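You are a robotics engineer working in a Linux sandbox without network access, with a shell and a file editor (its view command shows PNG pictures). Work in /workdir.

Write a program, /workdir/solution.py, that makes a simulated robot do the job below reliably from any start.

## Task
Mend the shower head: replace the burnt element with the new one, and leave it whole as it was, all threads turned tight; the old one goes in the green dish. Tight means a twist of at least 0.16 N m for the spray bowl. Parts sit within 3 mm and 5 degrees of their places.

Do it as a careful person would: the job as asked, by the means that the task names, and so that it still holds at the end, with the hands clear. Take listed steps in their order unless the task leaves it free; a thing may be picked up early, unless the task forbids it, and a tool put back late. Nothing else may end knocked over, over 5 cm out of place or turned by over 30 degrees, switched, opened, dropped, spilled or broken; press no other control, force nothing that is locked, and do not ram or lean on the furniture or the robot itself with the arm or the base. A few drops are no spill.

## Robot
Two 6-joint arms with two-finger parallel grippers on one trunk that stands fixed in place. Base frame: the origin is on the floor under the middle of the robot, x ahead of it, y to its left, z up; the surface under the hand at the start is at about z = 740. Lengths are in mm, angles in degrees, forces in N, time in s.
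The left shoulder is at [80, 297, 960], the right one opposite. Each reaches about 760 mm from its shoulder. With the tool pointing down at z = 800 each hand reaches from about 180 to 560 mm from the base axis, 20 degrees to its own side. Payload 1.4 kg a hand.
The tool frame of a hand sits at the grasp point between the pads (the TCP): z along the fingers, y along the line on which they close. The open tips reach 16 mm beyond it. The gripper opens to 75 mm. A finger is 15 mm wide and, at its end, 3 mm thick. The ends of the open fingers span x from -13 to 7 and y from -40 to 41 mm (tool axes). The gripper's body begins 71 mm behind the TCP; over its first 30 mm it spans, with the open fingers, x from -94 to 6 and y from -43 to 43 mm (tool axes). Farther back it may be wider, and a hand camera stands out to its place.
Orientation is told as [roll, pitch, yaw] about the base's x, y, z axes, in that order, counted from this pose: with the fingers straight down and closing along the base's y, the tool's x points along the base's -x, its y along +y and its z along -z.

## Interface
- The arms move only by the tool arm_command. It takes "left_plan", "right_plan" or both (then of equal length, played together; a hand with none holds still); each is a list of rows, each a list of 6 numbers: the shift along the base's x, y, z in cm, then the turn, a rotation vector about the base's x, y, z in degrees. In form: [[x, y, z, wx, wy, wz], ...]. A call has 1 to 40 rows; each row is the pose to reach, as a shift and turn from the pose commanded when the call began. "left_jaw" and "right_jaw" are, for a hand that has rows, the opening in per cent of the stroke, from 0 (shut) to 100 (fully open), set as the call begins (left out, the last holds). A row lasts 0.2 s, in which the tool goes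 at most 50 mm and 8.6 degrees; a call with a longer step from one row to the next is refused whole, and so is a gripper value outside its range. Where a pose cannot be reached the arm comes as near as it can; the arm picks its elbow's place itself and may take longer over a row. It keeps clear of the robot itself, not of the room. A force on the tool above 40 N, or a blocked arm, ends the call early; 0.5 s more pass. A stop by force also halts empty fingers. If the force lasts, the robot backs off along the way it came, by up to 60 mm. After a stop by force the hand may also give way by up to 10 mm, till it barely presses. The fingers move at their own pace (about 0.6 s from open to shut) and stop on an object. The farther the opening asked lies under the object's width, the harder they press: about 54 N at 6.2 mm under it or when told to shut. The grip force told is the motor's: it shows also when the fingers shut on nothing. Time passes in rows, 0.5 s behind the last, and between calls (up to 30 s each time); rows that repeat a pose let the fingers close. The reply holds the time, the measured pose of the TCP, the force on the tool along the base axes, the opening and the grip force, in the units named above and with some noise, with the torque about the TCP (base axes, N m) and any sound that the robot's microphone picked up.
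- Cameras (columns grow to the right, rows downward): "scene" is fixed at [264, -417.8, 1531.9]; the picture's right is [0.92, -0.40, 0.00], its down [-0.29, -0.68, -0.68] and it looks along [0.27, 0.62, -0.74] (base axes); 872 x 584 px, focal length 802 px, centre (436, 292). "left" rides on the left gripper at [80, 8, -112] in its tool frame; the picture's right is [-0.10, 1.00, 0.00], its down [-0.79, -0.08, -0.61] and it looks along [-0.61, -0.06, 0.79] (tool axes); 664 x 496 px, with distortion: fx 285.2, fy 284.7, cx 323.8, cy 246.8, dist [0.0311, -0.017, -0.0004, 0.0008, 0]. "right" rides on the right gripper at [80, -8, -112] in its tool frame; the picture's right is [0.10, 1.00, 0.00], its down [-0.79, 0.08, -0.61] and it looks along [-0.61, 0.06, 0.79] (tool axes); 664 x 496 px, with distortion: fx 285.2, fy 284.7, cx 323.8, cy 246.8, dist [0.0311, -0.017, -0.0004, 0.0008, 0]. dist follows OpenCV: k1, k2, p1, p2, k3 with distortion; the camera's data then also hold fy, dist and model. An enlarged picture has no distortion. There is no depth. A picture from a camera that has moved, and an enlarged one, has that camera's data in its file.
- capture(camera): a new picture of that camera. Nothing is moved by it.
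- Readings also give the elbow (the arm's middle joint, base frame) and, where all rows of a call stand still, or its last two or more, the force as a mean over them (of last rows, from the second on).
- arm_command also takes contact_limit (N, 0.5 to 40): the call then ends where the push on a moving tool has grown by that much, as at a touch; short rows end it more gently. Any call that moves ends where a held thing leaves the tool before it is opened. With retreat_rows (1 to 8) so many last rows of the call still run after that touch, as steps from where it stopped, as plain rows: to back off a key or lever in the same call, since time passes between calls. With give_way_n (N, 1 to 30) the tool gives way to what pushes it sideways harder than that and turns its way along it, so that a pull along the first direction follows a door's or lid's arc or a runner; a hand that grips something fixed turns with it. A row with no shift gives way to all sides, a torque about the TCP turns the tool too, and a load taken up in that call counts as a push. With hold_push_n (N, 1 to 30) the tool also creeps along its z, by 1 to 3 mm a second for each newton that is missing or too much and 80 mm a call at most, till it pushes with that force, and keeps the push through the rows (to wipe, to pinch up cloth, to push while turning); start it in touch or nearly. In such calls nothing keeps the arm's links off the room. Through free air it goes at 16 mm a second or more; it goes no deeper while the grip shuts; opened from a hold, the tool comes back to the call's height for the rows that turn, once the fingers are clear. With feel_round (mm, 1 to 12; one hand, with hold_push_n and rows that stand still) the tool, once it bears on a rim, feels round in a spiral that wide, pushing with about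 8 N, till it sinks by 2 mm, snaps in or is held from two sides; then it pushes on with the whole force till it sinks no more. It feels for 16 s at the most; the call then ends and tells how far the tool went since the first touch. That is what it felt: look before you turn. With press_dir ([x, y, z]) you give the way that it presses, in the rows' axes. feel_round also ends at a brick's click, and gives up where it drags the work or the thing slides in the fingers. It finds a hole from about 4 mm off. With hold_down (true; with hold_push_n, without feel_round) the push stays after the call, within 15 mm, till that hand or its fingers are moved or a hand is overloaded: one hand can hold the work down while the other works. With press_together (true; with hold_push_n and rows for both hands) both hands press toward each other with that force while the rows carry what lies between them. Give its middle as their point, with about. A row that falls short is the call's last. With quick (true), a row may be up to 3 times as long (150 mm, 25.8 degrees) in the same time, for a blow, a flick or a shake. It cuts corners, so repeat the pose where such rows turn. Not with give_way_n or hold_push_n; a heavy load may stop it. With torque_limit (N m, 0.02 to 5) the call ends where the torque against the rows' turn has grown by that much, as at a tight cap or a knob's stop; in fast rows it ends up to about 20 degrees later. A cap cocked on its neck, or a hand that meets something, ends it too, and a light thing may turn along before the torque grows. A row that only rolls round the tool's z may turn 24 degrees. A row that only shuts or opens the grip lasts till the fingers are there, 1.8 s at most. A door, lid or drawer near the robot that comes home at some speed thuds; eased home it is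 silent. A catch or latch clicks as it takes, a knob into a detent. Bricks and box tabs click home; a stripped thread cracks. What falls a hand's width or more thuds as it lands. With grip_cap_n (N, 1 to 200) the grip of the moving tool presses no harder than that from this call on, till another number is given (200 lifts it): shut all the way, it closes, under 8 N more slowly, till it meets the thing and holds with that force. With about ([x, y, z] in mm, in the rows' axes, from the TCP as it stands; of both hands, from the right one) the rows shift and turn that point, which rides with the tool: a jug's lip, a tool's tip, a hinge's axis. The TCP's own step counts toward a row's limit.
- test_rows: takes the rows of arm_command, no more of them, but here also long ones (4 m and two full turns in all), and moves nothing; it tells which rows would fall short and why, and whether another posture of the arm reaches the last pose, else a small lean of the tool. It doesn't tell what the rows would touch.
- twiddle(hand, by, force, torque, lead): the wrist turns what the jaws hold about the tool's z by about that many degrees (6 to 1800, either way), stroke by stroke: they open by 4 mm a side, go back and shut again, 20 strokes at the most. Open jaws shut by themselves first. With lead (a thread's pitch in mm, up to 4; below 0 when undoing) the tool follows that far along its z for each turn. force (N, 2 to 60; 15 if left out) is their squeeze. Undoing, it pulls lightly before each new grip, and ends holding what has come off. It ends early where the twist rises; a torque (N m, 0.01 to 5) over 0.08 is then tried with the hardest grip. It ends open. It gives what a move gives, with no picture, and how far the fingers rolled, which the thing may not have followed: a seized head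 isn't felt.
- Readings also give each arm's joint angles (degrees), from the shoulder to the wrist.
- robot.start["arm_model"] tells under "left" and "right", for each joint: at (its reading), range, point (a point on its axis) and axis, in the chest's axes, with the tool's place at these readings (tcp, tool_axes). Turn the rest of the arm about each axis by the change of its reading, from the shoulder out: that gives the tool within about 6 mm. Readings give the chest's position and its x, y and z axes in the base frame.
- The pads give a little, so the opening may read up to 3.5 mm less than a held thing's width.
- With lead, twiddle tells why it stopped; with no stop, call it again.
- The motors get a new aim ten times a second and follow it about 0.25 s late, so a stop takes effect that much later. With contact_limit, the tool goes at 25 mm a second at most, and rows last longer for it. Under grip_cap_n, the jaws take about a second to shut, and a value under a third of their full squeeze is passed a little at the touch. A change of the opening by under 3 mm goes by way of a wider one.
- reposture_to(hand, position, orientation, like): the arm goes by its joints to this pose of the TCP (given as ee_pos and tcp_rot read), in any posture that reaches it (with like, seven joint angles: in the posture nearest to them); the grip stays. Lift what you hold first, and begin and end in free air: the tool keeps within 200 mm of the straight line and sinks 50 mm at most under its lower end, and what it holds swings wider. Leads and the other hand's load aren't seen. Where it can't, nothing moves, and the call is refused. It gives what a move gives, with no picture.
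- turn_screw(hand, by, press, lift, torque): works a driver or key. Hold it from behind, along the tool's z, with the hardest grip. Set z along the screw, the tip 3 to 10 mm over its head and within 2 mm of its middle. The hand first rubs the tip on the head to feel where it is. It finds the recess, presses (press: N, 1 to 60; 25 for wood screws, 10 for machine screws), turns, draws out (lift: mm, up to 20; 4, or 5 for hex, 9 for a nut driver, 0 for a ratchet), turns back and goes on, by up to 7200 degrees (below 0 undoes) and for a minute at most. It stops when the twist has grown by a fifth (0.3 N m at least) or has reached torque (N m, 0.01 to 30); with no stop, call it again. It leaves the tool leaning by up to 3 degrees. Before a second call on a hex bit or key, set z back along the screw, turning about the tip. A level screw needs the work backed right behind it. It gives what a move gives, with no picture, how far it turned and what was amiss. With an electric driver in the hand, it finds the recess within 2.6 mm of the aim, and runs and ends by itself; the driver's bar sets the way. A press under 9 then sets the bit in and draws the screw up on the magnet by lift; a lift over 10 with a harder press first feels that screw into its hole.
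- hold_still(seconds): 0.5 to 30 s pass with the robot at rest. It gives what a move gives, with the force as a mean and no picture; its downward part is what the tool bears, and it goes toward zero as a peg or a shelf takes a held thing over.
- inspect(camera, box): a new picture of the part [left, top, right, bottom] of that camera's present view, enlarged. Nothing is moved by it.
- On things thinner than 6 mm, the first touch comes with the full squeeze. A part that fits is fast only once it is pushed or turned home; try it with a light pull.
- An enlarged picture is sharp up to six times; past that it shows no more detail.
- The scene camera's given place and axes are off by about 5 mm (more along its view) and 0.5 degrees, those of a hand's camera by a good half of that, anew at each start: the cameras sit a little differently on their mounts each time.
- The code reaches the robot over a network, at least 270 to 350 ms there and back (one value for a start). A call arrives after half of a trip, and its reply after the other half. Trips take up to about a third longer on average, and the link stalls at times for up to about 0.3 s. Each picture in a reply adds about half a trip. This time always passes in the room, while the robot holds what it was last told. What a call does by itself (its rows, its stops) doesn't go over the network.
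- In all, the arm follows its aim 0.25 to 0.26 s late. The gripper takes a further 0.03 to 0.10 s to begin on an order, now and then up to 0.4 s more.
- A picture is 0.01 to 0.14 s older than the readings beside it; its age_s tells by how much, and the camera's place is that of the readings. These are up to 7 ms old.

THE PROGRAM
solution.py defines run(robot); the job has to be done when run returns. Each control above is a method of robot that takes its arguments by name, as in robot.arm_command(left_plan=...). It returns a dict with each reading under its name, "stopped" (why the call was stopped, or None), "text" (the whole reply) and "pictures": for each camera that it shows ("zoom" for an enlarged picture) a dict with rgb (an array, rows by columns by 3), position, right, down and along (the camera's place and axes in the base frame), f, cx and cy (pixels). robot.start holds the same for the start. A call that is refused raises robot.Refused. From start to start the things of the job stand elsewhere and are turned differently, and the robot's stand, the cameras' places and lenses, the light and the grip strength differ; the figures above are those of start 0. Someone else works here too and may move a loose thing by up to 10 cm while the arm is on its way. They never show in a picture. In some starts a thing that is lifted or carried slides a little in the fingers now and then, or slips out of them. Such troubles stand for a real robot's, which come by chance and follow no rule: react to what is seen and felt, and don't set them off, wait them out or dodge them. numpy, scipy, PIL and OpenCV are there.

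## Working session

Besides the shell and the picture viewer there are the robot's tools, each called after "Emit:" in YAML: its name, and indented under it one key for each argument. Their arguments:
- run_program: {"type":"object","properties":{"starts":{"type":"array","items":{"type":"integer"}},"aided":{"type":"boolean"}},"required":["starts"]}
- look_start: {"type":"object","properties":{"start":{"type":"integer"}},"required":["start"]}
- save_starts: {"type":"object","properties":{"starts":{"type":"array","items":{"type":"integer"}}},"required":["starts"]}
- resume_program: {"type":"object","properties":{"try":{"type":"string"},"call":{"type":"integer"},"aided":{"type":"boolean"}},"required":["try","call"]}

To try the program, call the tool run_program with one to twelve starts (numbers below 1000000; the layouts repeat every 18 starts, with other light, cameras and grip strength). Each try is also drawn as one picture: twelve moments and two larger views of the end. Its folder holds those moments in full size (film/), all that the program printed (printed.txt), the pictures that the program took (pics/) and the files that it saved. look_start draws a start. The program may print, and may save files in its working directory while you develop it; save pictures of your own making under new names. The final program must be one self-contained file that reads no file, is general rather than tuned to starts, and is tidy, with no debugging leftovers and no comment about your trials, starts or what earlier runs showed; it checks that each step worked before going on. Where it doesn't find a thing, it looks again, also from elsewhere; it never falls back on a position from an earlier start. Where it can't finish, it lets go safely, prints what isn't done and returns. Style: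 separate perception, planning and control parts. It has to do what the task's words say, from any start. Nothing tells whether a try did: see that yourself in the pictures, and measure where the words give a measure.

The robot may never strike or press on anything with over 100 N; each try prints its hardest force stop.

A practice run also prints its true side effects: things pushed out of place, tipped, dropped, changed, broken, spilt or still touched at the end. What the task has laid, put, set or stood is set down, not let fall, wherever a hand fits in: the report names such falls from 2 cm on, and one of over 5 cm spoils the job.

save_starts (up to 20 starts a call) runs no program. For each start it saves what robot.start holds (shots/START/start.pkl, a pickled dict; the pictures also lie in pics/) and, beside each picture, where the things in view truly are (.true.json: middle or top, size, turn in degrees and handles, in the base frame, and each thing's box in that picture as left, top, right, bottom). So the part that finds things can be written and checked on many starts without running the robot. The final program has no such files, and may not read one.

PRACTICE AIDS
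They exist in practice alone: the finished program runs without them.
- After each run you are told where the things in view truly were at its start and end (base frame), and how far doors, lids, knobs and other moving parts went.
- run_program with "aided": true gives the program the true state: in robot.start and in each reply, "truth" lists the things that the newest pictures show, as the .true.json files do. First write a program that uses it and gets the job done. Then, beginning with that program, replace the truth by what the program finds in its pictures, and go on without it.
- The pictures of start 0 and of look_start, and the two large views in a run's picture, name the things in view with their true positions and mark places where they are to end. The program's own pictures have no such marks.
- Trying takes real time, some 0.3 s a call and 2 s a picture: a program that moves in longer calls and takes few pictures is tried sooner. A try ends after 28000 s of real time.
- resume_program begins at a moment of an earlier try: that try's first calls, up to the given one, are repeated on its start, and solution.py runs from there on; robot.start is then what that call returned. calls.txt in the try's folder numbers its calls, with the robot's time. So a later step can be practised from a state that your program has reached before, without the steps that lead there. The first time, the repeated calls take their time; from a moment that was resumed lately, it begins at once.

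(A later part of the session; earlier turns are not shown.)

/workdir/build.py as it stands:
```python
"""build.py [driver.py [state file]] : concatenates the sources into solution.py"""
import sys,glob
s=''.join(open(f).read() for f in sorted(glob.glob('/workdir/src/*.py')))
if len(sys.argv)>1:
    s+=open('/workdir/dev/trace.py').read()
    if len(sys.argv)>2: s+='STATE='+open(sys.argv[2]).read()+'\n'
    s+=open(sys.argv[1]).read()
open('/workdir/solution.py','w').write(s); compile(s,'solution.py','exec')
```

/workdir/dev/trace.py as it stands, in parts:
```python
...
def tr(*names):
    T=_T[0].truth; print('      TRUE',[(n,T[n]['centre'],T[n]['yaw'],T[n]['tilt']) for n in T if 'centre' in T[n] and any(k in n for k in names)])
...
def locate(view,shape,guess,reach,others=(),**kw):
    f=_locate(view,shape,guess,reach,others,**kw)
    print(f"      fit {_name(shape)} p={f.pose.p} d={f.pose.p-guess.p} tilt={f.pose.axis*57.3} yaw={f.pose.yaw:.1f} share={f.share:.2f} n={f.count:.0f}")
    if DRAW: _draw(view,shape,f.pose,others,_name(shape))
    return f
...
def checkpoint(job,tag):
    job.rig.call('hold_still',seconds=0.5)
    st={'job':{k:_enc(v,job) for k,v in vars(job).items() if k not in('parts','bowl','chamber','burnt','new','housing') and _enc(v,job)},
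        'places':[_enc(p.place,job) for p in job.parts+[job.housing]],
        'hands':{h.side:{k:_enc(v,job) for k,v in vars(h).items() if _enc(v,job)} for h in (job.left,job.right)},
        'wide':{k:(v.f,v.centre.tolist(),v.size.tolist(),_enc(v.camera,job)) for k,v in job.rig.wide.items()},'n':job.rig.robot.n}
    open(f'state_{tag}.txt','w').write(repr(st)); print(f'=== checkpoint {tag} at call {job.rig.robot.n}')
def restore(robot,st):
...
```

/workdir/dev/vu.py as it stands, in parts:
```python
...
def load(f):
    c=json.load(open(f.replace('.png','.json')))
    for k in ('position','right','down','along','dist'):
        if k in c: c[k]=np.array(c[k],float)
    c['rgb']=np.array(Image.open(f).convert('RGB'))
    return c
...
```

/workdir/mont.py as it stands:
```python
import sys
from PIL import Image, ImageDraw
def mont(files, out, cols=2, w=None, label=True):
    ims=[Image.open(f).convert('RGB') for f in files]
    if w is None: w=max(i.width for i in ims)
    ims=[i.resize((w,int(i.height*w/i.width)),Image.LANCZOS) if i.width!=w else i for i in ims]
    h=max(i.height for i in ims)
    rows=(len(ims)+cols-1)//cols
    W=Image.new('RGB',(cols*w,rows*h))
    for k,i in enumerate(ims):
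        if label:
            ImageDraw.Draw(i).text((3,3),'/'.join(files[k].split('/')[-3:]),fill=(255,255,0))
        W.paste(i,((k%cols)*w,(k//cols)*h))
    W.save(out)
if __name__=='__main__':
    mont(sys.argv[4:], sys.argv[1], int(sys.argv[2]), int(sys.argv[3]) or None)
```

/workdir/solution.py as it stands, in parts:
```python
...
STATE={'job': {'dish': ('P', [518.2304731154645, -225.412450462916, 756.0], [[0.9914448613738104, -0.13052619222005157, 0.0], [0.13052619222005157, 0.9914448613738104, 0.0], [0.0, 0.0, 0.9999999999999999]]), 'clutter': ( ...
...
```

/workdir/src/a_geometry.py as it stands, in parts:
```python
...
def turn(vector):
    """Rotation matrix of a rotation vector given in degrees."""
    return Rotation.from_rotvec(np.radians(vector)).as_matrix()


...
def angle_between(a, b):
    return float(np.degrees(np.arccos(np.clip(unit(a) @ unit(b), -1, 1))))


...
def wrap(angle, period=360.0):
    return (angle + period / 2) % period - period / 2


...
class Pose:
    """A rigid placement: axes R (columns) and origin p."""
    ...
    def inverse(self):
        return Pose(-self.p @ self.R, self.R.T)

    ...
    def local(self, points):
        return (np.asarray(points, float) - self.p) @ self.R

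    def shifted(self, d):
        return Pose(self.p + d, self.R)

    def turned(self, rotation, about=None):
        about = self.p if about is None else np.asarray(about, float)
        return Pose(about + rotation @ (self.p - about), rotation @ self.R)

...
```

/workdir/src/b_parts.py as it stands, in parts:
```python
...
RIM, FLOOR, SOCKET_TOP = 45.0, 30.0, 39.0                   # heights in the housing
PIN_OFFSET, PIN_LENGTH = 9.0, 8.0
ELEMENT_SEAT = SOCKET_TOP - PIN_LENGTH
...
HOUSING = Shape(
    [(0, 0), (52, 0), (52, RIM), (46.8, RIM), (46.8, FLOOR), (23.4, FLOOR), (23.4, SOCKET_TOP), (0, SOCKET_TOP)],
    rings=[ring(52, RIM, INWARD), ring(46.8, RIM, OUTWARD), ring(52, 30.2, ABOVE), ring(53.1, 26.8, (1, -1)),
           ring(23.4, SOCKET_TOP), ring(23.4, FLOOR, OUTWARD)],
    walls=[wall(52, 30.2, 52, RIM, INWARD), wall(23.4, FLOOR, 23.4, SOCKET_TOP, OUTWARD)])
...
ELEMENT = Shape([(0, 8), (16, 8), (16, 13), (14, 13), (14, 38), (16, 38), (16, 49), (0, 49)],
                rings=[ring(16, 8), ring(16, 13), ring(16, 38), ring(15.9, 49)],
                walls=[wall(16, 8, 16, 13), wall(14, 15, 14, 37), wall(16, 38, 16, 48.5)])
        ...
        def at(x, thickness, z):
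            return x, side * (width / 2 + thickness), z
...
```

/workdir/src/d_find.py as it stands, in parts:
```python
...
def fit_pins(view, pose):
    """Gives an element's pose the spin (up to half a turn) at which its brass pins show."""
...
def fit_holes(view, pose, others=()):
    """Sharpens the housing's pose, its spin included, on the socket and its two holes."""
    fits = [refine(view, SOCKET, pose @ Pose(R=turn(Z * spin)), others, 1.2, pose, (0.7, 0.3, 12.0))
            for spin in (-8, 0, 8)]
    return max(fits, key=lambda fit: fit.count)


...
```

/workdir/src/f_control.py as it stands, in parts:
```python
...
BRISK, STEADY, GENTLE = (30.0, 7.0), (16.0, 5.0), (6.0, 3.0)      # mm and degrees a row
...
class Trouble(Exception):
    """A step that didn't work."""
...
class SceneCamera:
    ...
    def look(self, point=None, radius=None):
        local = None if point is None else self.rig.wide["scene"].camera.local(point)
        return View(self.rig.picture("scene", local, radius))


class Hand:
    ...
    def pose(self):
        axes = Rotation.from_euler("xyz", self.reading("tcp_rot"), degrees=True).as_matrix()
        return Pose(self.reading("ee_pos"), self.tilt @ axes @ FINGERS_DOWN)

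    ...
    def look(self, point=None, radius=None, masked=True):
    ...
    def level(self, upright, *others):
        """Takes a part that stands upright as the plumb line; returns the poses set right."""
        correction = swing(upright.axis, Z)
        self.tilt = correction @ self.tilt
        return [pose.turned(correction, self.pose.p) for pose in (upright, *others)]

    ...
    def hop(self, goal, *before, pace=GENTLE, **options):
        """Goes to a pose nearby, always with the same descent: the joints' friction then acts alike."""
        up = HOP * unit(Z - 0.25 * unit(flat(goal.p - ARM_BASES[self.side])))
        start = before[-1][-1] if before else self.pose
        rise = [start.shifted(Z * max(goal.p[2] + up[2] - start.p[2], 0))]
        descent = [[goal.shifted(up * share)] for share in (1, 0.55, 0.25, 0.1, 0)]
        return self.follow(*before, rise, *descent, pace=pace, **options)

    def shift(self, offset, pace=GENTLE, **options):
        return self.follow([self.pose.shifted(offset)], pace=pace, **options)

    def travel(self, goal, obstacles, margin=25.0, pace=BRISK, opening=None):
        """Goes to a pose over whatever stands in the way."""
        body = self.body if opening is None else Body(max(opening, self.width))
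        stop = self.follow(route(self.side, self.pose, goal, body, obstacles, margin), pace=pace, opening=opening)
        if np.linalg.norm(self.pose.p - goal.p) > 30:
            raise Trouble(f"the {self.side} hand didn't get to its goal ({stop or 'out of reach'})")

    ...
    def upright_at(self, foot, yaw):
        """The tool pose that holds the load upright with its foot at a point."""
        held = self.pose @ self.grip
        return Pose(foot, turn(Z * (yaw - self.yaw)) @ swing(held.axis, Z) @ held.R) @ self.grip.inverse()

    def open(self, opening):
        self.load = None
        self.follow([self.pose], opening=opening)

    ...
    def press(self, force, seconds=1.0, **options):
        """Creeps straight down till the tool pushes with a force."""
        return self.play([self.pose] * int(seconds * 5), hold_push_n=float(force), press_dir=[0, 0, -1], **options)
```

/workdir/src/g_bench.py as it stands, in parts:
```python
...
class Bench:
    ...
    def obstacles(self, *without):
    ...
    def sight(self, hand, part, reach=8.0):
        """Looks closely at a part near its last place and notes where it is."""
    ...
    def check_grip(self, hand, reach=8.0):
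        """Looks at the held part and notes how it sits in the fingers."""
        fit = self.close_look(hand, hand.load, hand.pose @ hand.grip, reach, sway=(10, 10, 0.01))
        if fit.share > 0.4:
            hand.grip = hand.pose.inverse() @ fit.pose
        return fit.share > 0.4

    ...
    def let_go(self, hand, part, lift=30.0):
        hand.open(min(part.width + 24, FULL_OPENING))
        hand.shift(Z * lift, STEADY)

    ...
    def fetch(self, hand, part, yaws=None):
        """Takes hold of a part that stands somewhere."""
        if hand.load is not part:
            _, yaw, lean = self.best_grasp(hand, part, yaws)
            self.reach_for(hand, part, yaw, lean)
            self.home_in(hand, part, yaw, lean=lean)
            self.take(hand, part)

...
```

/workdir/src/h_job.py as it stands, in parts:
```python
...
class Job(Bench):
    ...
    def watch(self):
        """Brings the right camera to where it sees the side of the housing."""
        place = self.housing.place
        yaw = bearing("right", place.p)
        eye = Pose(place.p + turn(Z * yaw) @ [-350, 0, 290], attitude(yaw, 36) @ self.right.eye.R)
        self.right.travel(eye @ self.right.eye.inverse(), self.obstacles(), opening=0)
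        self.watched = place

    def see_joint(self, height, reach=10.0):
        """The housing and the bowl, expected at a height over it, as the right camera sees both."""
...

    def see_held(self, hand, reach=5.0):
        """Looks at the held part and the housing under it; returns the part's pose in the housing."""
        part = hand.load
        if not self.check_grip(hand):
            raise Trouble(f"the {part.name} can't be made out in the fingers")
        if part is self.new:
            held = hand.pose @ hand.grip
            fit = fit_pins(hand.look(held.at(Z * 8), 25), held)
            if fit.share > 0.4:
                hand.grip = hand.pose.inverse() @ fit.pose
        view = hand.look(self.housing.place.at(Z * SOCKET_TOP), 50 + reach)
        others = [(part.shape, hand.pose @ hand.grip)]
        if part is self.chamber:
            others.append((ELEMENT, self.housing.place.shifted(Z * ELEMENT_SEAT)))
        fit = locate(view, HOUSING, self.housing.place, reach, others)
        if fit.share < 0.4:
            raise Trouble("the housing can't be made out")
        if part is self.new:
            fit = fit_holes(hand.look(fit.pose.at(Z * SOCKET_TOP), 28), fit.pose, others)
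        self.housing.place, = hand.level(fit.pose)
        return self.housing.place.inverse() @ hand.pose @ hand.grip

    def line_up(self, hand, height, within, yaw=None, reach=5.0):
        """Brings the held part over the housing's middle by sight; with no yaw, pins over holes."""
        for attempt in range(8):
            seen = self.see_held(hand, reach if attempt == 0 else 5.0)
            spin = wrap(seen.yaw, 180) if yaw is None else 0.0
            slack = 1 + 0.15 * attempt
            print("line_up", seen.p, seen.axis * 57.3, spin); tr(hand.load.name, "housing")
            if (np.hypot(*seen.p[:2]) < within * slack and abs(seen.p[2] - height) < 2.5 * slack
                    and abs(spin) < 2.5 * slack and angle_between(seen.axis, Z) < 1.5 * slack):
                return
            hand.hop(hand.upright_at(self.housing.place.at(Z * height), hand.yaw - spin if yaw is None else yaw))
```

```bash
cd /workdir && head -n 92 runs/023_start14/printed.txt | grep -v inspect | cut -c1-260; cd runs/023_start14; python ../../mont.py ../../pics/m.png 3 600 fit21[0-9]*HOUSING* fit21[0-9]*holes* $(ls fit*HOUSING* | tail -4 | head -2) $(ls fit*holes* | tail -4|head -2) $(ls fit*ELEMENT* | tail -3 | head -1)
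```

```text
      pins yaw=-67.9 share=0.47 n=249
yaw 24.216039414738134
[208] t=459.8 arm_ left 16 [ 91.7 127.6  41.9   2.6   1.9  70.8]  -> p=[517.9, 31.7, 874.7] r=[2.1, -51.5, 21.7] F=[-2.5, 2.6, 1.3] Tz=-0.06 w=31.0 g=43.1 
      fit ELEMENT p=[522.7  34.8 827.3] d=[-0.5  0.9  0.3] tilt=[ 0.8 -0.2 57.3] yaw=2.1 share=0.88 n=219
      pins yaw=3.1 share=0.70 n=373
      fit HOUSING p=[526.6  32.5 756.7] d=[ 2.7 -5.8 -1.6] tilt=[-1.7  2.4 57.2] yaw=2.9 share=0.90 n=494
      holes p=[526.4  32.5 756.7] d=[-0.2 -0.1  0. ] yaw=-1.5 from 2.9 share=0.91 n=635
line_up [-1.6 -0.7 70.6] [ 2.5 -2.5 57.2] 4.708469336854847
      TRUE [('new element', [524.0, 39.0, 847.0], 92.0, 4), ('shower housing', [556.0, 41.0, 774.0], -90.0, 0)]
[213] t=466.0 arm_ left 8 [ -0.7   3.3 -10.6  -2.7  -2.4  -4.7]  -> p=[515.0, 39.9, 865.3] r=[-2.9, -53.2, 22.6] F=[0.9, -0.2, 1.5] Tz=0.04 w=31.0 g=43.1 
      fit ELEMENT p=[521.   42.6 818. ] d=[ 0. -0. -0.] tilt=[-0.3 -0.4 57.3] yaw=-0.1 share=0.94 n=236
      pins yaw=-0.1 share=0.67 n=355
      fit HOUSING p=[522.7  37.5 756.9] d=[-0.2  0.1  0.2] tilt=[ 0.2  0.1 57.3] yaw=-1.5 share=0.92 n=725
      holes p=[522.6  37.5 756.9] d=[-0.1  0.   0. ] yaw=-0.1 from -1.5 share=0.93 n=719
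line_up [-1.9  5.1 60.9] [-0.4 -0.5 57.3] 0.03957144953616876
      TRUE [('new element', [522.0, 46.0, 837.0], 89.0, 1), ('shower housing', [556.0, 41.0, 774.0], -90.0, 0)]
[218] t=472.4 arm_ left 8 [ 2.2 -4.7 -0.8 -0.5  0.4 -0. ]  -> p=[516.7, 34.5, 862.6] r=[-2.4, -52.7, 21.8] F=[-3.1, 3.6, 0.3] Tz=0.02 w=31.0 g=43.8 
      fit ELEMENT p=[522.4  37.1 815.4] d=[-0.   0.2 -0.1] tilt=[ 0.2 -0.5 57.3] yaw=-0.5 share=0.96 n=239
      pins yaw=-1.5 share=0.71 n=369
      fit HOUSING p=[521.8  35.1 757. ] d=[-1.  -2.5  0.1] tilt=[ 0.   0.1 57.3] yaw=-0.1 share=0.92 n=706
      holes p=[521.8  35.2 757. ] d=[-0.1  0.   0. ] yaw=-1.3 from -0.1 share=0.92 n=657
line_up [ 0.7  1.7 58.4] [ 0.2 -0.6 57.3] -0.20632174692903504
      TRUE [('new element', [525.0, 42.0, 835.0], 88.0, 1), ('shower housing', [556.0, 41.0, 774.0], -90.0, 0)]
      fit ELEMENT p=[522.5  37.  815.5] d=[-0.   0.   0.1] tilt=[ 0.2 -0.6 57.3] yaw=-1.5 share=0.91 n=229
      pins yaw=-1.5 share=0.71 n=363
      fit HOUSING p=[521.8  35.5 757. ] d=[ 0.   0.1 -0. ] tilt=[ 0.  -0.  57.3] yaw=-1.3 share=0.92 n=699
      holes p=[521.8  35.4 757. ] d=[ 0.  -0.1  0. ] yaw=-1.7 from -1.3 share=0.92 n=657
line_up [ 0.8  1.5 58.4] [ 0.2 -0.6 57.3] 0.2719539822153081
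      TRUE [('new element', [525.0, 42.0, 835.0], 88.0, 1), ('shower housing', [556.0, 41.0, 774.0], -90.0, 0)]
[227] t=482.4 arm_ left 7 [ -1.   -0.9 -15.4  -0.6  -0.2  -0.3]  -> p=[516.9, 33.7, 849.2] r=[-4.2, -52.7, 23.0] F=[-0.8, 0.8, 1.3] Tz=0.02 w=31.0 g=43.6 
      fit ELEMENT p=[522.3  35.3 801.3] d=[-0.3 -0.2 -0.5] tilt=[ 1.6  1.  57.3] yaw=-1.7 share=0.83 n=211
      pins yaw=-4.7 share=0.40 n=241
      fit HOUSING p=[522.3  36.3 757.1] d=[0.5 0.9 0.1] tilt=[ 0.1 -0.  57.3] yaw=-1.7 share=0.93 n=710
      holes p=[522.2  36.3 757. ] d=[-0.1 -0.  -0. ] yaw=-1.1 from -1.7 share=0.95 n=617
line_up [ 0.2 -1.1 44. ] [ 1.5  1.  57.3] -0.612290963551871
      TRUE [('new element', [525.0, 40.0, 821.0], 88.0, 0), ('shower housing', [556.0, 41.0, 774.0], -90.0, 0)]
[232] t=488.6 arm_ left 8 [-1.4  0.2 -1.3  1.  -1.5  0.6]  -> p=[514.9, 31.4, 845.2] r=[-3.4, -53.5, 22.4] F=[-2.9, 2.5, 1.3] Tz=-0.03 w=31.0 g=43.6 
      fit ELEMENT p=[521.3  34.2 797.3] d=[0.1 0.  0. ] tilt=[ 0.9  0.2 57.3] yaw=-1.6 share=0.87 n=221
      pins yaw=-5.6 share=0.44 n=272
      fit HOUSING p=[522.   35.5 756.9] d=[-0.3 -0.8 -0.1] tilt=[-0.   0.  57.3] yaw=-1.1 share=0.93 n=707
      holes p=[521.7  35.4 757. ] d=[-0.2 -0.1  0. ] yaw=1.1 from -1.1 share=0.96 n=603
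line_up [-0.3 -1.2 40.4] [ 0.9  0.2 57.3] -6.682156901439754
      TRUE [('new element', [524.0, 39.0, 818.0], 88.0, 1), ('shower housing', [556.0, 41.0, 774.0], -90.0, 0)]
[237] t=495.5 arm_ left 11 [-0.1  0.3  2.5  0.3 -0.9  6.7]  -> p=[516.0, 30.7, 848.8] r=[-4.3, -54.9, 29.5] F=[-2.3, 3.6, 0.4] Tz=-0.04 w=31.0 g=43.5 
      fit ELEMENT p=[523.6  34.5 801.9] d=[0.2 0.1 0.6] tilt=[-2.5 -0.9 57.2] yaw=0.7 share=0.88 n=223
      pins yaw=5.7 share=0.63 n=331
      fit HOUSING p=[521.9  35.4 756.7] d=[ 0.2 -0.  -0.3] tilt=[-0.2 -0.  57.3] yaw=1.1 share=0.93 n=729
      holes p=[521.7  35.3 756.7] d=[-0.2 -0.1  0. ] yaw=2.0 from 1.1 share=0.95 n=641
line_up [ 2.  -0.9 45.2] [-2.4 -0.7 57.2] 3.6327627863087457
      TRUE [('new element', [525.0, 39.0, 822.0], 95.0, 2), ('shower housing', [556.0, 41.0, 774.0], -90.0, 0)]
[242] t=502.0 arm_ left 9 [-0.3  1.8 -1.8 -0.7  2.4 -3.6]  -> p=[514.1, 35.5, 849.0] r=[-3.5, -52.9, 26.5] F=[-2.5, 2.0, 0.6] Tz=-0.01 w=31.0 g=43.6 
      fit ELEMENT p=[520.1  38.4 801.5] d=[-0. -0. -0.] tilt=[-0.2 -0.2 57.3] yaw=3.4 share=0.87 n=217
      pins yaw=2.4 share=0.64 n=335
      fit HOUSING p=[522.9  37.4 756.7] d=[ 1.4  2.2 -0. ] tilt=[ 0.1 -0.1 57.3] yaw=2.0 share=0.93 n=697
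      holes p=[522.7  37.3 756.6] d=[-0.2 -0.1 -0. ] yaw=0.3 from 2.0 share=0.95 n=611
line_up [-2.7  1.2 44.7] [-0.3 -0.2 57.3] 2.035304837715387
      TRUE [('new element', [521.0, 42.0, 821.0], 92.0, 0), ('shower housing', [556.0, 41.0, 774.0], -90.0, 0)]
[247] t=508.2 arm_ left 8 [ 2.8 -0.8 -1.7 -0.2  0.3 -2. ]  -> p=[518.0, 34.7, 847.1] r=[-3.6, -52.4, 24.5] F=[-2.4, 1.0, -0.2] Tz=0.07 w=31.0 g=43.6 
```

View /workdir/pics/m.png

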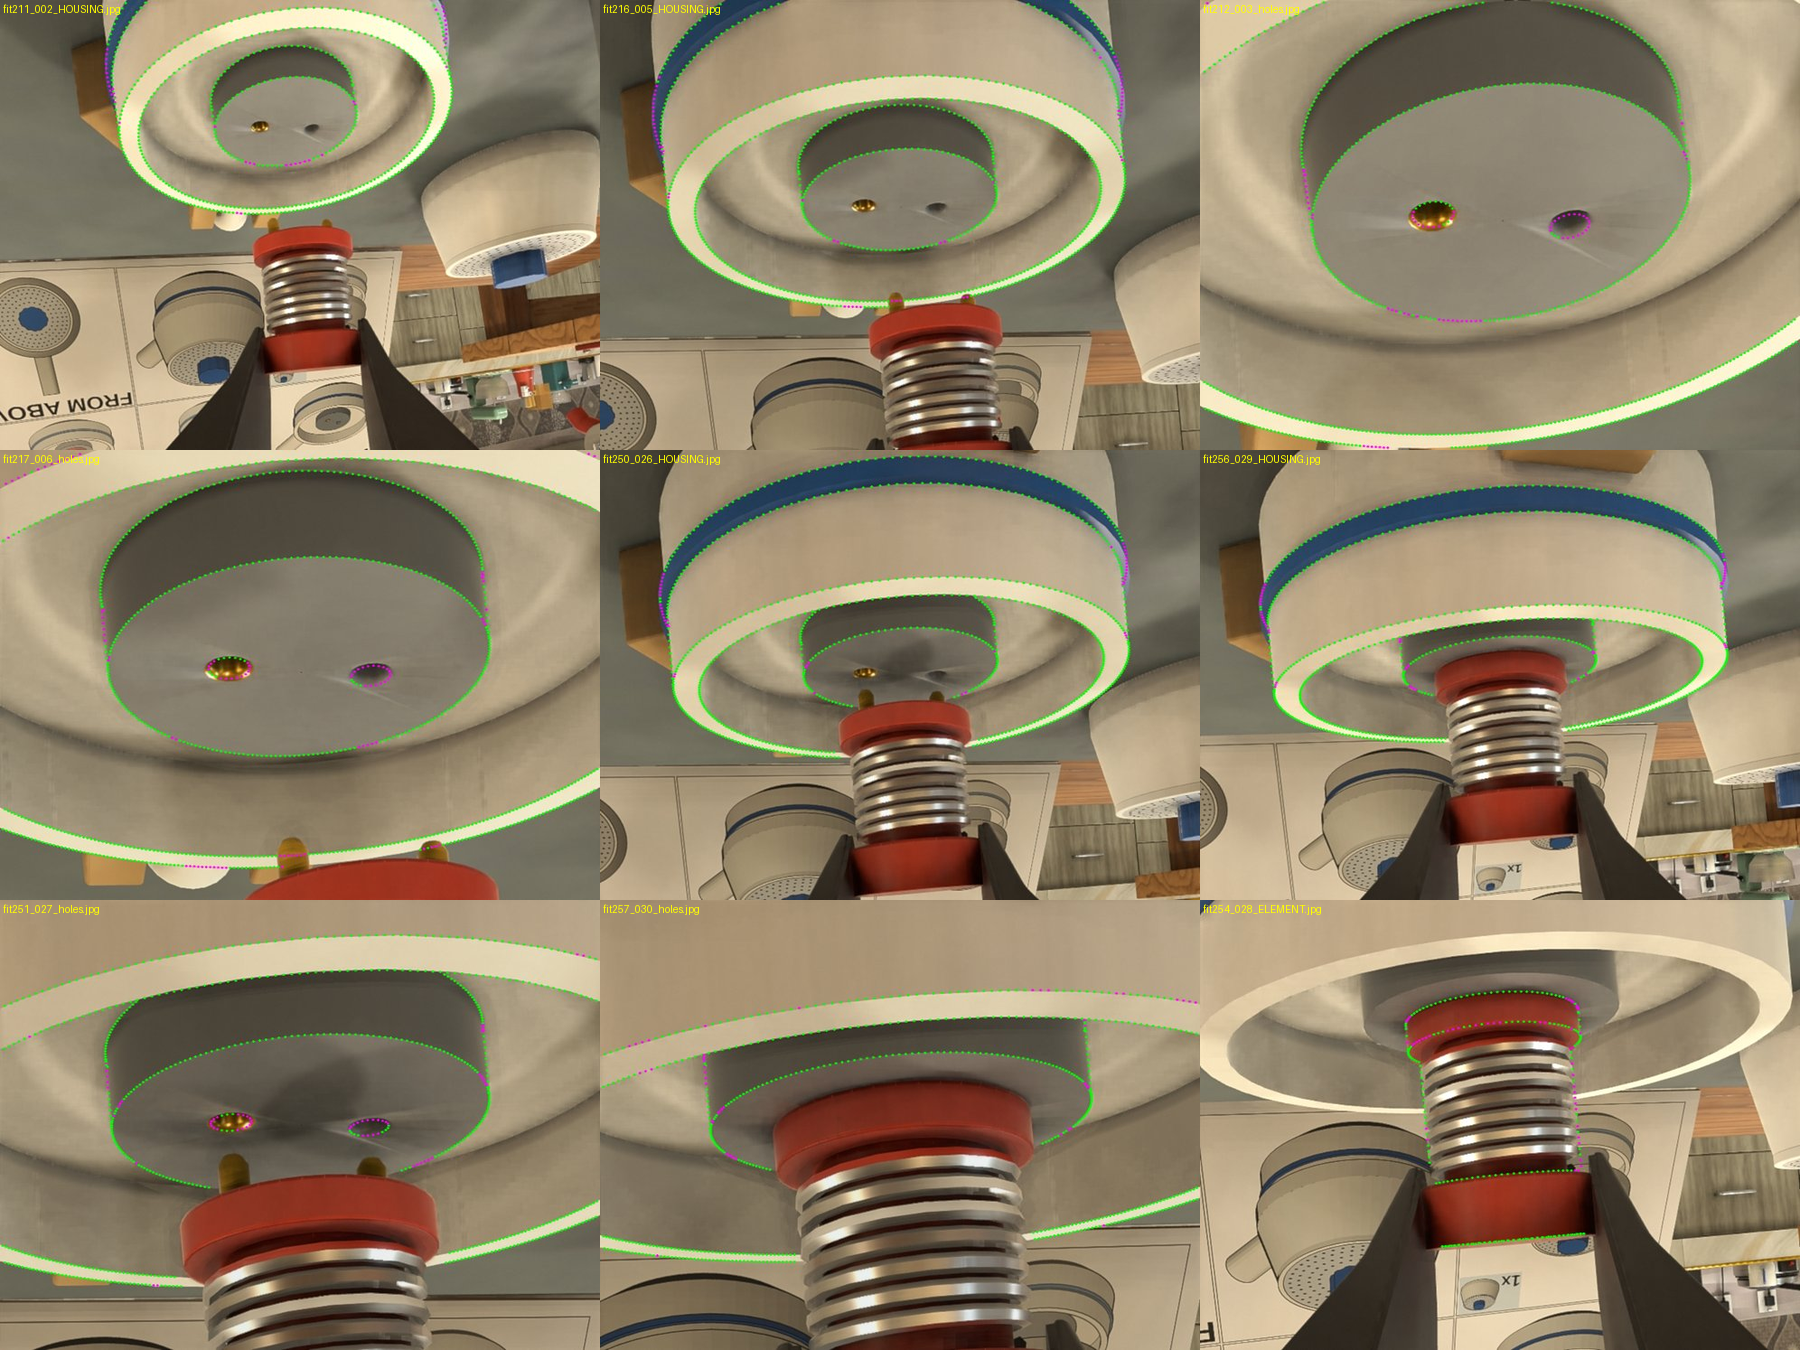

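```bash
cd /workdir && sed -n '92,112p' runs/023_start14/printed.txt | grep -v inspect | cut -c1-300; grep -n heard runs/*/printed.txt | cut -c1-60,180-400 | tail
```

```text
      fit ELEMENT p=[523.5  37.2 799.9] d=[ 0.  -0.1  0. ] tilt=[ 0.2  0.1 57.3] yaw=0.3 share=0.88 n=220
      pins yaw=1.3 share=0.63 n=332
      fit HOUSING p=[523.   37.4 756.8] d=[0.1 0.2 0.2] tilt=[ 0.  -0.  57.3] yaw=0.3 share=0.93 n=710
      holes p=[522.9  37.3 756.8] d=[-0.  -0.1  0. ] yaw=0.7 from 0.3 share=0.96 n=613
line_up [ 0.7 -0.  43. ] [ 0.2  0.1 57.3] 0.5970058917408352
      TRUE [('new element', [525.0, 41.0, 820.0], 90.0, 0), ('shower housing', [556.0, 41.0, 774.0], -90.0, 0)]
[252] t=513.4 hold left   {'seconds': 0.5} -> p=[518.1, 35.0, 846.7] r=[-3.5, -52.3, 24.4] F=[-1.7, 0.3, -0.1] Tz=0.06 w=31.0 g=43.5 
=== checkpoint lined at call 252
[253] t=516.3 arm_ left 10 [0. 0. 0. 0. 0. 0.] {'hold_push_n': 4.0, 'press_dir': [0, 0, -1]} -> p=[518.2, 34.7, 834.7] r=[-3.0, -52.7, 23.8] F=[-3.1, -0.3, 6.0] Tz=-0.1 w=31.0 g=43.4 ['heard: snap']
      fit ELEMENT p=[523.6  37.4 787.1] d=[-0.5 -0.1 -0.5] tilt=[ 1.7  0.3 57.3] yaw=1.1 share=0.86 n=217
      pins yaw=1.1 share=0.00 n=0
      fit HOUSING p=[523.4  37.4 756.4] d=[ 0.4  0.1 -0.4] tilt=[ 0.2 -0.2 57.3] yaw=0.7 share=0.92 n=679
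      holes p=[523.2  37.2 756.6] d=[-0.2 -0.1  0.2] yaw=4.2 from 0.7 share=0.96 n=532
runs/010_start15/printed.txt:17:    > heard: pop
runs/018_start14/printed.txt:264:[137] t=315.8 arm_ left 18 5.1 g=34.0 ['heard: pop']
runs/018_start14/printed.txt:268:[139] t=318.6 arm_ left 4 [4.9 g=32.7 ['heard: thud, thud']
runs/021_start14/printed.txt:65:[178] t=399.7 arm_ right 2 [ 1.8] Tz=-0.04 w=30.7 g=41.2 ['heard: pop']
runs/023_start14/printed.txt:104:[253] t=516.3 arm_ left 10 .1, -0.3, 6.0] Tz=-0.1 w=31.0 g=43.4 ['heard: snap']
```

```bash
cd /workdir && python - <<'E'
p='/workdir/src/h_job.py'; s=open(p).read()
s=s[:s.index('    def see_held(')]
s+='''    def see_held(self, hand, reach=5.0):
        """Looks at the held part and the housing under it; returns the part's pose in the housing."""
        part = hand.load
        if not self.check_grip(hand):
            raise Trouble(f"the {part.name} can't be made out in the fingers")
        if part is self.bowl:
            housing, bowl = self.see_joint(self.housing.place.local((hand.pose @ hand.grip).p)[2], reach + 5)
            seen = housing.inverse() @ bowl
            self.housing.place = Pose((hand.pose @ hand.grip).p - housing.R @ seen.p, housing.R)
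            return seen
        view = hand.look(self.housing.place.at(Z * SOCKET_TOP), 50 + reach)
        others = [(part.shape, hand.pose @ hand.grip)]
        if part is self.chamber:
            others.append((ELEMENT, self.housing.place.shifted(Z * ELEMENT_SEAT)))
        fit = locate(view, HOUSING, self.housing.place, reach, others)
        if fit.share < 0.4:
            raise Trouble("the housing can't be made out")
        self.housing.place, = hand.level(fit.pose)
        return self.housing.place.inverse() @ hand.pose @ hand.grip

    def see_spins(self, hand):
        """Notes how the held element's pins and the socket's holes are turned."""
        held = hand.pose @ hand.grip
        pins = fit_pins(hand.look(held.at(Z * PIN_LENGTH), 25), held)
        if pins.share > 0.4:
            hand.grip = hand.pose.inverse() @ pins.pose
        self.housing.place = fit_holes(hand.look(self.housing.place.at(Z * SOCKET_TOP), 28), self.housing.place).pose

    def line_up(self, hand, height, within, spin=None, reach=5.0):
        """Brings the held part over the housing's middle by sight, upright and with a given spin."""
        for attempt in range(8):
            seen = self.see_held(hand, reach if attempt == 0 else 5.0)
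            twist = 0.0 if spin is None else wrap(spin - seen.yaw)
            slack = 1 + 0.15 * attempt
            print("line_up", seen.p, seen.axis * 57.3, twist); tr(hand.load.name, "housing")
            foot = self.housing.place.at(Z * height)
            if abs(twist) > 2.5 * slack or angle_between(seen.axis, Z) > 2.0 * slack:
                hand.hop(hand.upright_at(foot, hand.yaw + twist))
            elif np.hypot(*seen.p[:2]) > within * slack or abs(seen.p[2] - height) > 2.5 * slack:
                hand.hop(hand.pose.shifted(foot - (hand.pose @ hand.grip).p))
            else:
                return

    def carry_over(self, hand, height, spin):
        """Carries the held part to a height over the housing."""
        place = self.housing.place
        twist = wrap(place.yaw + spin - (hand.pose @ hand.grip).yaw)
        hand.travel(hand.upright_at(place.at(Z * height), hand.yaw + twist), self.obstacles(), 14, STEADY)

    def plug_in(self, hand, spin):
        for attempt in range(4):
            self.line_up(hand, 60, 4.0, spin, 25)
            self.see_spins(hand)
            self.line_up(hand, SOCKET_TOP + 4, 0.9, spin)
            hand.press(4, 2.0)
            if self.see_held(hand).p[2] < ELEMENT_SEAT + 1:
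                return
            hand.shift(Z * 15)

    def refit_chamber(self):
        hand = self.left
        self.fetch(hand, self.chamber)
        self.carry_over(hand, 94, self.chamber_spin)
        self.line_up(hand, 92, 3.0, self.chamber_spin, 25)
        for attempt in range(4):
            self.line_up(hand, SOCKET_TOP + 4, 0.9, self.chamber_spin)
            hand.press(3, 2.0)
            seen = self.see_held(hand)
            print("chamber", seen.p); tr("chamber", "housing")
            if seen.p[2] < FLOOR + 2:
                break
            hand.shift(Z * 10)
        self.chamber.place = hand.pose @ hand.grip
        self.let_go(hand, self.chamber)
'''
open(p,'w').write(s)
E
cat > dev/x1.py <<'E'
def run(robot):
    j=restore(robot,STATE); L=j.left
    j.chamber.place=Pose([478,171,756],turn(Z*23.2)); j.chamber_spin=0
    L.press(4,2.0)
    print(j.see_held(L).p); tr('new','housing')
    j.new.place=L.pose@L.grip
    j.let_go(L,j.new); j.sight(L,j.new); tr('new','housing')
    checkpoint(j,'plugged')
    j.refit_chamber(); j.sight(L,j.chamber); tr('chamber','housing')
    checkpoint(j,'chambered')
    j.fetch(L,j.bowl)
    j.watch()
    spin=wrap((L.pose@L.grip).yaw-L.yaw+j.yaws[-1]-j.housing.place.yaw)
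    L.travel(L.upright_at(j.housing.place.at(Z*100),j.yaws[-1]),j.obstacles(),14,STEADY)
    j.line_up(L,98,4,None,15)
    j.line_up(L,50,1.0,None)
    checkpoint(j,'bowl_lined')
    L.press(3,2.0)
    print(j.see_held(L).p); tr('bowl','housing')
    checkpoint(j,'bowl_down')
E
python build.py dev/x1.py runs/023_start14/state_lined.txt
```

```text
(no output)
```

Emit:
resume_program:
  try: "023_start14"
  call: 252
  aided: true

```text
start 14: the program crashed; ended at 598 s after 46 calls; force stops 0; side effects: shower bowl is still touched; picture: runs/024_start14/film.png
truly, at the start (base frame, mm): new element middle [433.0, -92.0, 776.0], turned 23.0 degrees; spray bowl middle [525.0, 40.0, 824.0], turned -90.0 degrees; scrap dish top [525.0, -225.0, 756.0], turned -90.0 degrees; green dish middle [525.0, -225.0, 763.0], turned -90.0 degrees; shower housing middle [556.0, 40.0, 774.0], turned -90.0 degrees; shower work board middle [585.0, 40.0, 761.0], turned -90.0 degrees
truly, at the end (base frame, mm): heating chamber middle [526.0, 40.0, 810.0], turned -92.0 degrees; new element middle [525.0, 41.0, 808.0], turned 91.0 degrees; spray bowl middle [526.0, 42.0, 891.0], turned 147.0 degrees; burnt element middle [512.0, -219.0, 778.0], turned -132.0 degrees; scrap dish top [526.0, -225.0, 756.0], turned -90.0 degrees; shower housing middle [557.0, 41.0, 774.0], turned -90.0 degrees; shower work board middle [585.0, 40.0, 761.0], turned -90.0 degrees; green dish middle [526.0, -225.0, 763.0], turned -90.0 degrees; shower leaflet middle [878.0, 32.0, 873.0], turned -92.0 degrees
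t {'camera': 'left', 'box': [119, 0, 509, 291]}
      fit BOWL p=[628.3 231.4 754.9] d=[ 0.1  1.5 -0. ] tilt=[-0.7  0.1 57.3] yaw=172.4 share=0.68 n=276
      dots p=[628.2 231.4 754.6] tilt=[0. 0.] yaw=172.6 share=1.00 n=103
[292] t=583.3 arm_ left 8 [  1.1  -0.7 -21.3  -0.1   0.1  -0.1]  -> p=[622.9, 231.8, 829.2] r=[-1.2, -39.4, -5.9] F=[-1.6, -0.1, 1.7] Tz=0.01 w=57.2 g=0.1 
[293] inspect {'camera': 'left', 'box': [117, 23, 523, 326]}
      fit BOWL p=[628.7 230.8 754.9] d=[ 0.5 -0.6  0.3] tilt=[-0.7 -0.1 57.3] yaw=172.6 share=0.61 n=227
      dots p=[628.4 230.8 754.5] tilt=[-0. -0.] yaw=172.5 share=0.99 n=88
[294] t=586.8 arm_ left 2 [0. 0. 0. 0. 0. 0.] {'grip_cap_n': 40.0, 'left_jaw': 0.0} -> p=[624.4, 231.2, 829.1] r=[-1.3, -39.6, -5.8] F=[0.3, -0.3, -0.6] Tz=-0.05 w=32.8 g=37.9 
[295] t=591.4 arm_ right 19 [174.2 416.   38.7  -7.  -34.3  94.4] {'right_jaw': 0.0} -> p=[334.7, -86.6, 1001.0] r=[-0.1, -35.3, 37.0] F=[-1.0, -1.2, 0.2] Tz=0.08 w=0.0 g=37.7 
[296] t=596.1 arm_ left 19 [-102.9 -193.6  101.4    0.    -0.1   36.1]  -> p=[521.3, 34.8, 931.1] r=[-1.7, -39.0, 30.0] F=[-5.3, 4.1, -2.1] Tz=-0.04 w=32.8 g=38.2 
[297] inspect {'camera': 'left', 'box': [115, 20, 525, 326]}
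      fit BOWL p=[526.6  38.8 858.8] d=[2.2 1.3 2.1] tilt=[-1.1 -0.8 57.3] yaw=-151.8 share=0.66 n=229
      dots p=[526.3  38.7 858.5] tilt=[-0.3 -0.5] yaw=-151.7 share=0.99 n=89
[298] inspect {'camera': 'right', 'box': [188, 85, 431, 266]}
      fit BOWL p=[537.1  35.7 835.3] d=[ 12.5  -3.7 -23.2] tilt=[-1.1 -0.3 57.3] yaw=-0.0 share=0.22 n=53
      dots p=[540.2  33.  833.6] tilt=[-2.3  1.5] yaw=-7.0 share=0.10 n=8
Traceback (most recent call last):
  File "solution.py", line 1451, in run
    j.line_up(L,98,4,None,15)
    ~~~~~~~~~^^^^^^^^^^^^^^^^
  File "solution.py", line 1304, in line_up
    seen = self.see_held(hand, reach if attempt == 0 else 5.0)
  File "solution.py", line 1279, in see_held
    housing, bowl = self.see_joint(self.housing.place.local((hand.pose @ hand.grip).p)[2], reach + 5)
                    ~~~~~~~~~~~~~~^^^^^^^^^^^^^^^^^^^^^^^^^^^^^^^^^^^^^^^^^^^^^^^^^^^^^^^^^^^^^^^^^^^
  File "solution.py", line 1172, in see_joint
    raise Trouble("the right camera can't make out the bowl")
<run_path>.Trouble: the right camera can't make out the bowl
```

```bash
cd /workdir && head -n 78 runs/024_start14/printed.txt | grep -v inspect | cut -c1-250; cd runs/024_start14; python ../../mont.py ../../pics/m.png 3 600 $(ls fit*HOUSING* | tail -4) fit298* $(ls film/* | tail -1)
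```

```text
[253] t=515.8 arm_ left 10 [0. 0. 0. 0. 0. 0.] {'hold_push_n': 4.0, 'press_dir': [0, 0, -1]} -> p=[518.2, 35.5, 834.8] r=[-2.4, -52.4, 23.2] F=[-2.7, -0.3, 5.1] Tz=0.12 w=31.1 g=44.2 ['heard: snap']
      fit ELEMENT p=[523.1  37.2 786.5] d=[-0.6 -0.8 -1. ] tilt=[ 2.   0.9 57.3] yaw=0.9 share=0.82 n=210
      fit HOUSING p=[523.   37.2 755.9] d=[ 0.  -0.  -0.9] tilt=[ 0.1  0.  57.3] yaw=0.7 share=0.92 n=682
[ 0.1  0.  30.5]
      TRUE [('new element', [525.0, 41.0, 808.0], 91.0, 0), ('shower housing', [556.0, 41.0, 774.0], -90.0, 0)]
[256] t=519.6 arm_ left 2 [0. 0. 0. 0. 0. 0.] {'left_jaw': 73.33333333333333} -> p=[518.2, 35.2, 833.4] r=[-2.7, -52.7, 23.4] F=[0.8, 0.0, 2.0] Tz=0.01 w=54.8 g=0.1 
[257] t=521.0 arm_ left 3 [ 0.  0. 30.  0.  0.  0.]  -> p=[519.9, 33.6, 857.5] r=[-3.0, -52.8, 23.5] F=[0.1, -0.4, -1.9] Tz=0.01 w=54.8 g=0.2 
      fit ELEMENT p=[523.6  36.9 789.1] d=[ 0.3 -0.4  2.6] tilt=[-0.1  0.3 57.3] yaw=0.9 share=0.92 n=306
      TRUE [('new element', [525.0, 41.0, 808.0], 91.0, 0), ('shower housing', [557.0, 41.0, 774.0], -90.0, 0)]
[259] t=523.5 hold left   {'seconds': 0.5} -> p=[520.2, 34.1, 857.7] r=[-3.0, -52.7, 23.6] F=[0.3, -0.7, -1.3] Tz=0.01 w=54.8 g=0.0 
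=== checkpoint plugged at call 259
[260] t=526.8 arm_ left 11 [-45.6 139.   -3.8   1.1  23.1 -52.5] {'left_jaw': 100.0} -> p=[473.9, 174.0, 856.7] r=[-3.3, -30.4, -28.5] F=[-0.8, 0.5, -1.2] Tz=0.03 w=74.8 g=0.1 
      fit CHAMBER p=[476.9 172.3 755.5] d=[-1.1  1.3 -0.5] tilt=[ 0.8 -1.2 57.3] yaw=23.2 share=0.90 n=201
[262] t=530.5 arm_ left 9 [  0.9  -1.5 -28.3   1.3  -1.9  -1.6] {'left_jaw': 100.0} -> p=[472.5, 170.5, 830.5] r=[-1.9, -30.8, -31.3] F=[0.2, 0.8, 1.6] Tz=0.06 w=74.8 g=0.0 
      fit CHAMBER p=[477.5 169.5 754.4] d=[-0.7 -0.7 -1.3] tilt=[-0.2 -0.1 57.3] yaw=23.2 share=0.86 n=286
[264] t=533.9 arm_ left 8 [  1.2   0.6 -22.3   0.5  -1.1   0.1]  -> p=[474.0, 171.4, 808.5] r=[-0.6, -31.5, -32.3] F=[-0.2, -0.2, 1.7] Tz=0.04 w=74.8 g=0.1 
      fit CHAMBER p=[477.1 168.8 754.5] d=[-0.2 -0.6  0.2] tilt=[ 0.4 -0.2 57.3] yaw=23.2 share=0.81 n=273
[266] t=537.2 arm_ left 2 [0. 0. 0. 0. 0. 0.] {'grip_cap_n': 30.0, 'left_jaw': 0.0} -> p=[474.1, 170.6, 807.7] r=[-0.5, -31.7, -32.3] F=[-0.7, -0.1, 2.1] Tz=0.01 w=52.9 g=27.8 
[267] t=541.1 arm_ left 15 [  46.7 -130.2   95.4   -0.     0.   -22.5]  -> p=[523.6, 40.2, 903.3] r=[0.6, -31.9, -54.9] F=[-6.4, 1.9, -0.7] Tz=0.03 w=52.9 g=27.7 
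      fit CHAMBER p=[526.8  38.1 845.2] d=[ 0.1  0.4 -4.9] tilt=[ 0.1 -1.5 57.3] yaw=1.1 share=0.80 n=198
      fit HOUSING p=[523.1  36.8 756.4] d=[-0.  -0.5  0.5] tilt=[ 0.2  0.6 57.3] yaw=0.7 share=0.92 n=335
line_up [ 3.4  0.3 88.8] [-0.1 -2.1 57.3] -0.4151543259789321
      TRUE [('heating chamber', [528.0, 40.0, 869.0], -91.0, 2), ('shower housing', [557.0, 41.0, 774.0], -90.0, 0)]
[270] t=546.0 arm_ left 10 [-3.2  1.8  3.1 -2.1  0.1 -0.4]  -> p=[516.5, 46.5, 905.2] r=[-1.6, -32.8, -54.1] F=[0.1, -0.1, 1.3] Tz=0.07 w=52.9 g=27.0 
      fit CHAMBER p=[519.6  42.8 847.1] d=[-0.1 -0.1 -0. ] tilt=[ 0.8 -0.2 57.3] yaw=0.9 share=0.82 n=216
      fit HOUSING p=[525.2  40.7 756.4] d=[ 1.5  2.4 -0.1] tilt=[-0.   0.  57.3] yaw=0.7 share=0.91 n=495
line_up [-5.6  2.1 90.7] [ 0.8 -0.2 57.3] -0.175328464359211
      TRUE [('heating chamber', [520.0, 43.0, 871.0], -92.0, 1), ('shower housing', [557.0, 41.0, 774.0], -90.0, 0)]
[273] t=550.8 arm_ left 9 [ 5.6 -2.   1.3  0.   0.   0. ]  -> p=[522.6, 43.1, 908.0] r=[-1.5, -32.9, -54.1] F=[-1.0, 0.7, -0.4] Tz=0.04 w=52.9 g=27.4 
      fit CHAMBER p=[525.4  39.3 850.2] d=[ 0.  0. -0.] tilt=[ 0.7 -0.2 57.3] yaw=0.8 share=0.78 n=207
      fit HOUSING p=[524.5  40.  756.4] d=[-0.6 -0.8  0. ] tilt=[-0.   0.  57.3] yaw=0.7 share=0.92 n=442
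line_up [ 0.8 -0.7 93.7] [ 0.7 -0.2 57.3] -0.09403686323395277
      TRUE [('heating chamber', [526.0, 40.0, 874.0], -92.0, 1), ('shower housing', [557.0, 41.0, 774.0], -90.0, 0)]
      fit CHAMBER p=[525.3  39.3 850. ] d=[0. 0. 0.] tilt=[ 0.7 -0.2 57.3] yaw=0.8 share=0.79 n=208
      fit HOUSING p=[524.5  40.  756.4] d=[-0. -0.  0.] tilt=[ 0.  -0.  57.3] yaw=0.7 share=0.92 n=444
line_up [ 0.8 -0.7 93.4] [ 0.7 -0.2 57.3] -0.08825863081969487
      TRUE [('heating chamber', [526.0, 40.0, 874.0], -92.0, 1), ('shower housing', [557.0, 41.0, 774.0], -90.0, 0)]
[278] t=558.6 arm_ left 13 [ -0.8   0.7 -50.4   0.    0.    0. ]  -> p=[521.0, 43.1, 857.0] r=[-1.6, -32.8, -54.1] F=[-4.5, 1.9, -0.2] Tz=0.02 w=52.9 g=26.9 
      fit CHAMBER p=[524.   39.3 799.2] d=[-0. -0.  0.] tilt=[ 1.  -0.2 57.3] yaw=0.8 share=0.81 n=214
      fit HOUSING p=[524.7  39.3 756.6] d=[ 0.2 -0.7  0.2] tilt=[ 0.  -0.  57.3] yaw=0.7 share=0.86 n=432
line_up [-0.6  0.1 42.6] [ 0.9 -0.2 57.3] -0.08951883824224183
      TRUE [('heating chamber', [525.0, 41.0, 823.0], -92.0, 1), ('shower housing', [557.0, 41.0, 774.0], -90.0, 0)]
[281] t=563.7 arm_ left 10 [0. 0. 0. 0. 0. 0.] {'hold_push_n': 3.0, 'press_dir': [0, 0, -1]} -> p=[522.4, 42.8, 843.7] r=[-1.6, -33.0, -54.1] F=[-1.8, 2.5, 8.3] Tz=0.04 w=52.9 g=26.7 
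      fit CHAMBER p=[525.3  39.  785.6] d=[-0.1  0.1 -0. ] tilt=[ 0.8 -0.2 57.3] yaw=0.8 share=0.90 n=239
      fit HOUSING p=[524.4  39.5 755.5] d=[-0.3  0.3 -1. ] tilt=[ 0.1 -0.  57.3] yaw=0.7 share=0.84 n=391
chamber [ 0.8 -0.6 30.1]
      TRUE [('heating chamber', [526.0, 40.0, 810.0], -92.0, 1), ('shower housing', [557.0, 41.0, 774.0], -90.0, 0)]
[284] t=568.2 arm_ left 2 [0. 0. 0. 0. 0. 0.] {'left_jaw': 100.0} -> p=[522.2, 41.9, 844.9] r=[-1.6, -33.2, -54.2] F=[-0.3, -0.2, -0.4] Tz=0.0 w=75.0 g=0.0 
[285] t=569.6 arm_ left 3 [ 0.  0. 30.  0.  0.  0.]  -> p=[523.6, 42.3, 866.5] r=[-1.6, -33.1, -54.2] F=[0.4, 0.4, -1.6] Tz=0.03 w=75.0 g=0.0 
      fit CHAMBER p=[526.   38.7 787.7] d=[ 0.6 -0.2  2. ] tilt=[-0.2 -0.2 57.3] yaw=0.8 share=0.84 n=284
      TRUE [('heating chamber', [526.0, 40.0, 810.0], -92.0, 0), ('shower housing', [557.0, 41.0, 774.0], -90.0, 0)]
[287] t=572.0 hold left   {'seconds': 0.5} -> p=[523.6, 42.3, 866.9] r=[-1.6, -33.2, -54.2] F=[1.3, -1.0, -1.6] Tz=0.04 w=75.0 g=0.0 
=== checkpoint chambered at call 287
[288] t=574.8 arm_ left 9 [100.5 191.2  10.2  -2.5  -5.8  48.3] {'left_jaw': 100.0} -> p=[623.9, 230.7, 881.4] r=[-0.4, -39.1, -7.9] F=[-2.9, -0.6, -0.6] Tz=-0.03 w=75.0 g=0.1 
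      fit BOWL p=[629.5 230.8 755.9] d=[ 0.5 -2.2 -0.4] tilt=[-1.3 -0.3 57.3] yaw=172.8 share=0.77 n=236
      dots p=[630.3 230.5 755. ] tilt=[-0.9 -0.3] yaw=172.4 share=0.99 n=107
[290] t=579.5 arm_ left 10 [ -1.   -0.3 -30.8  -0.6  -0.2   1.3] {'left_jaw': 76.0} -> p=[622.0, 232.6, 851.5] r=[-1.1, -39.4, -6.0] F=[-1.5, 0.4, 1.8] Tz=-0.05 w=57.2 g=0.2 
```

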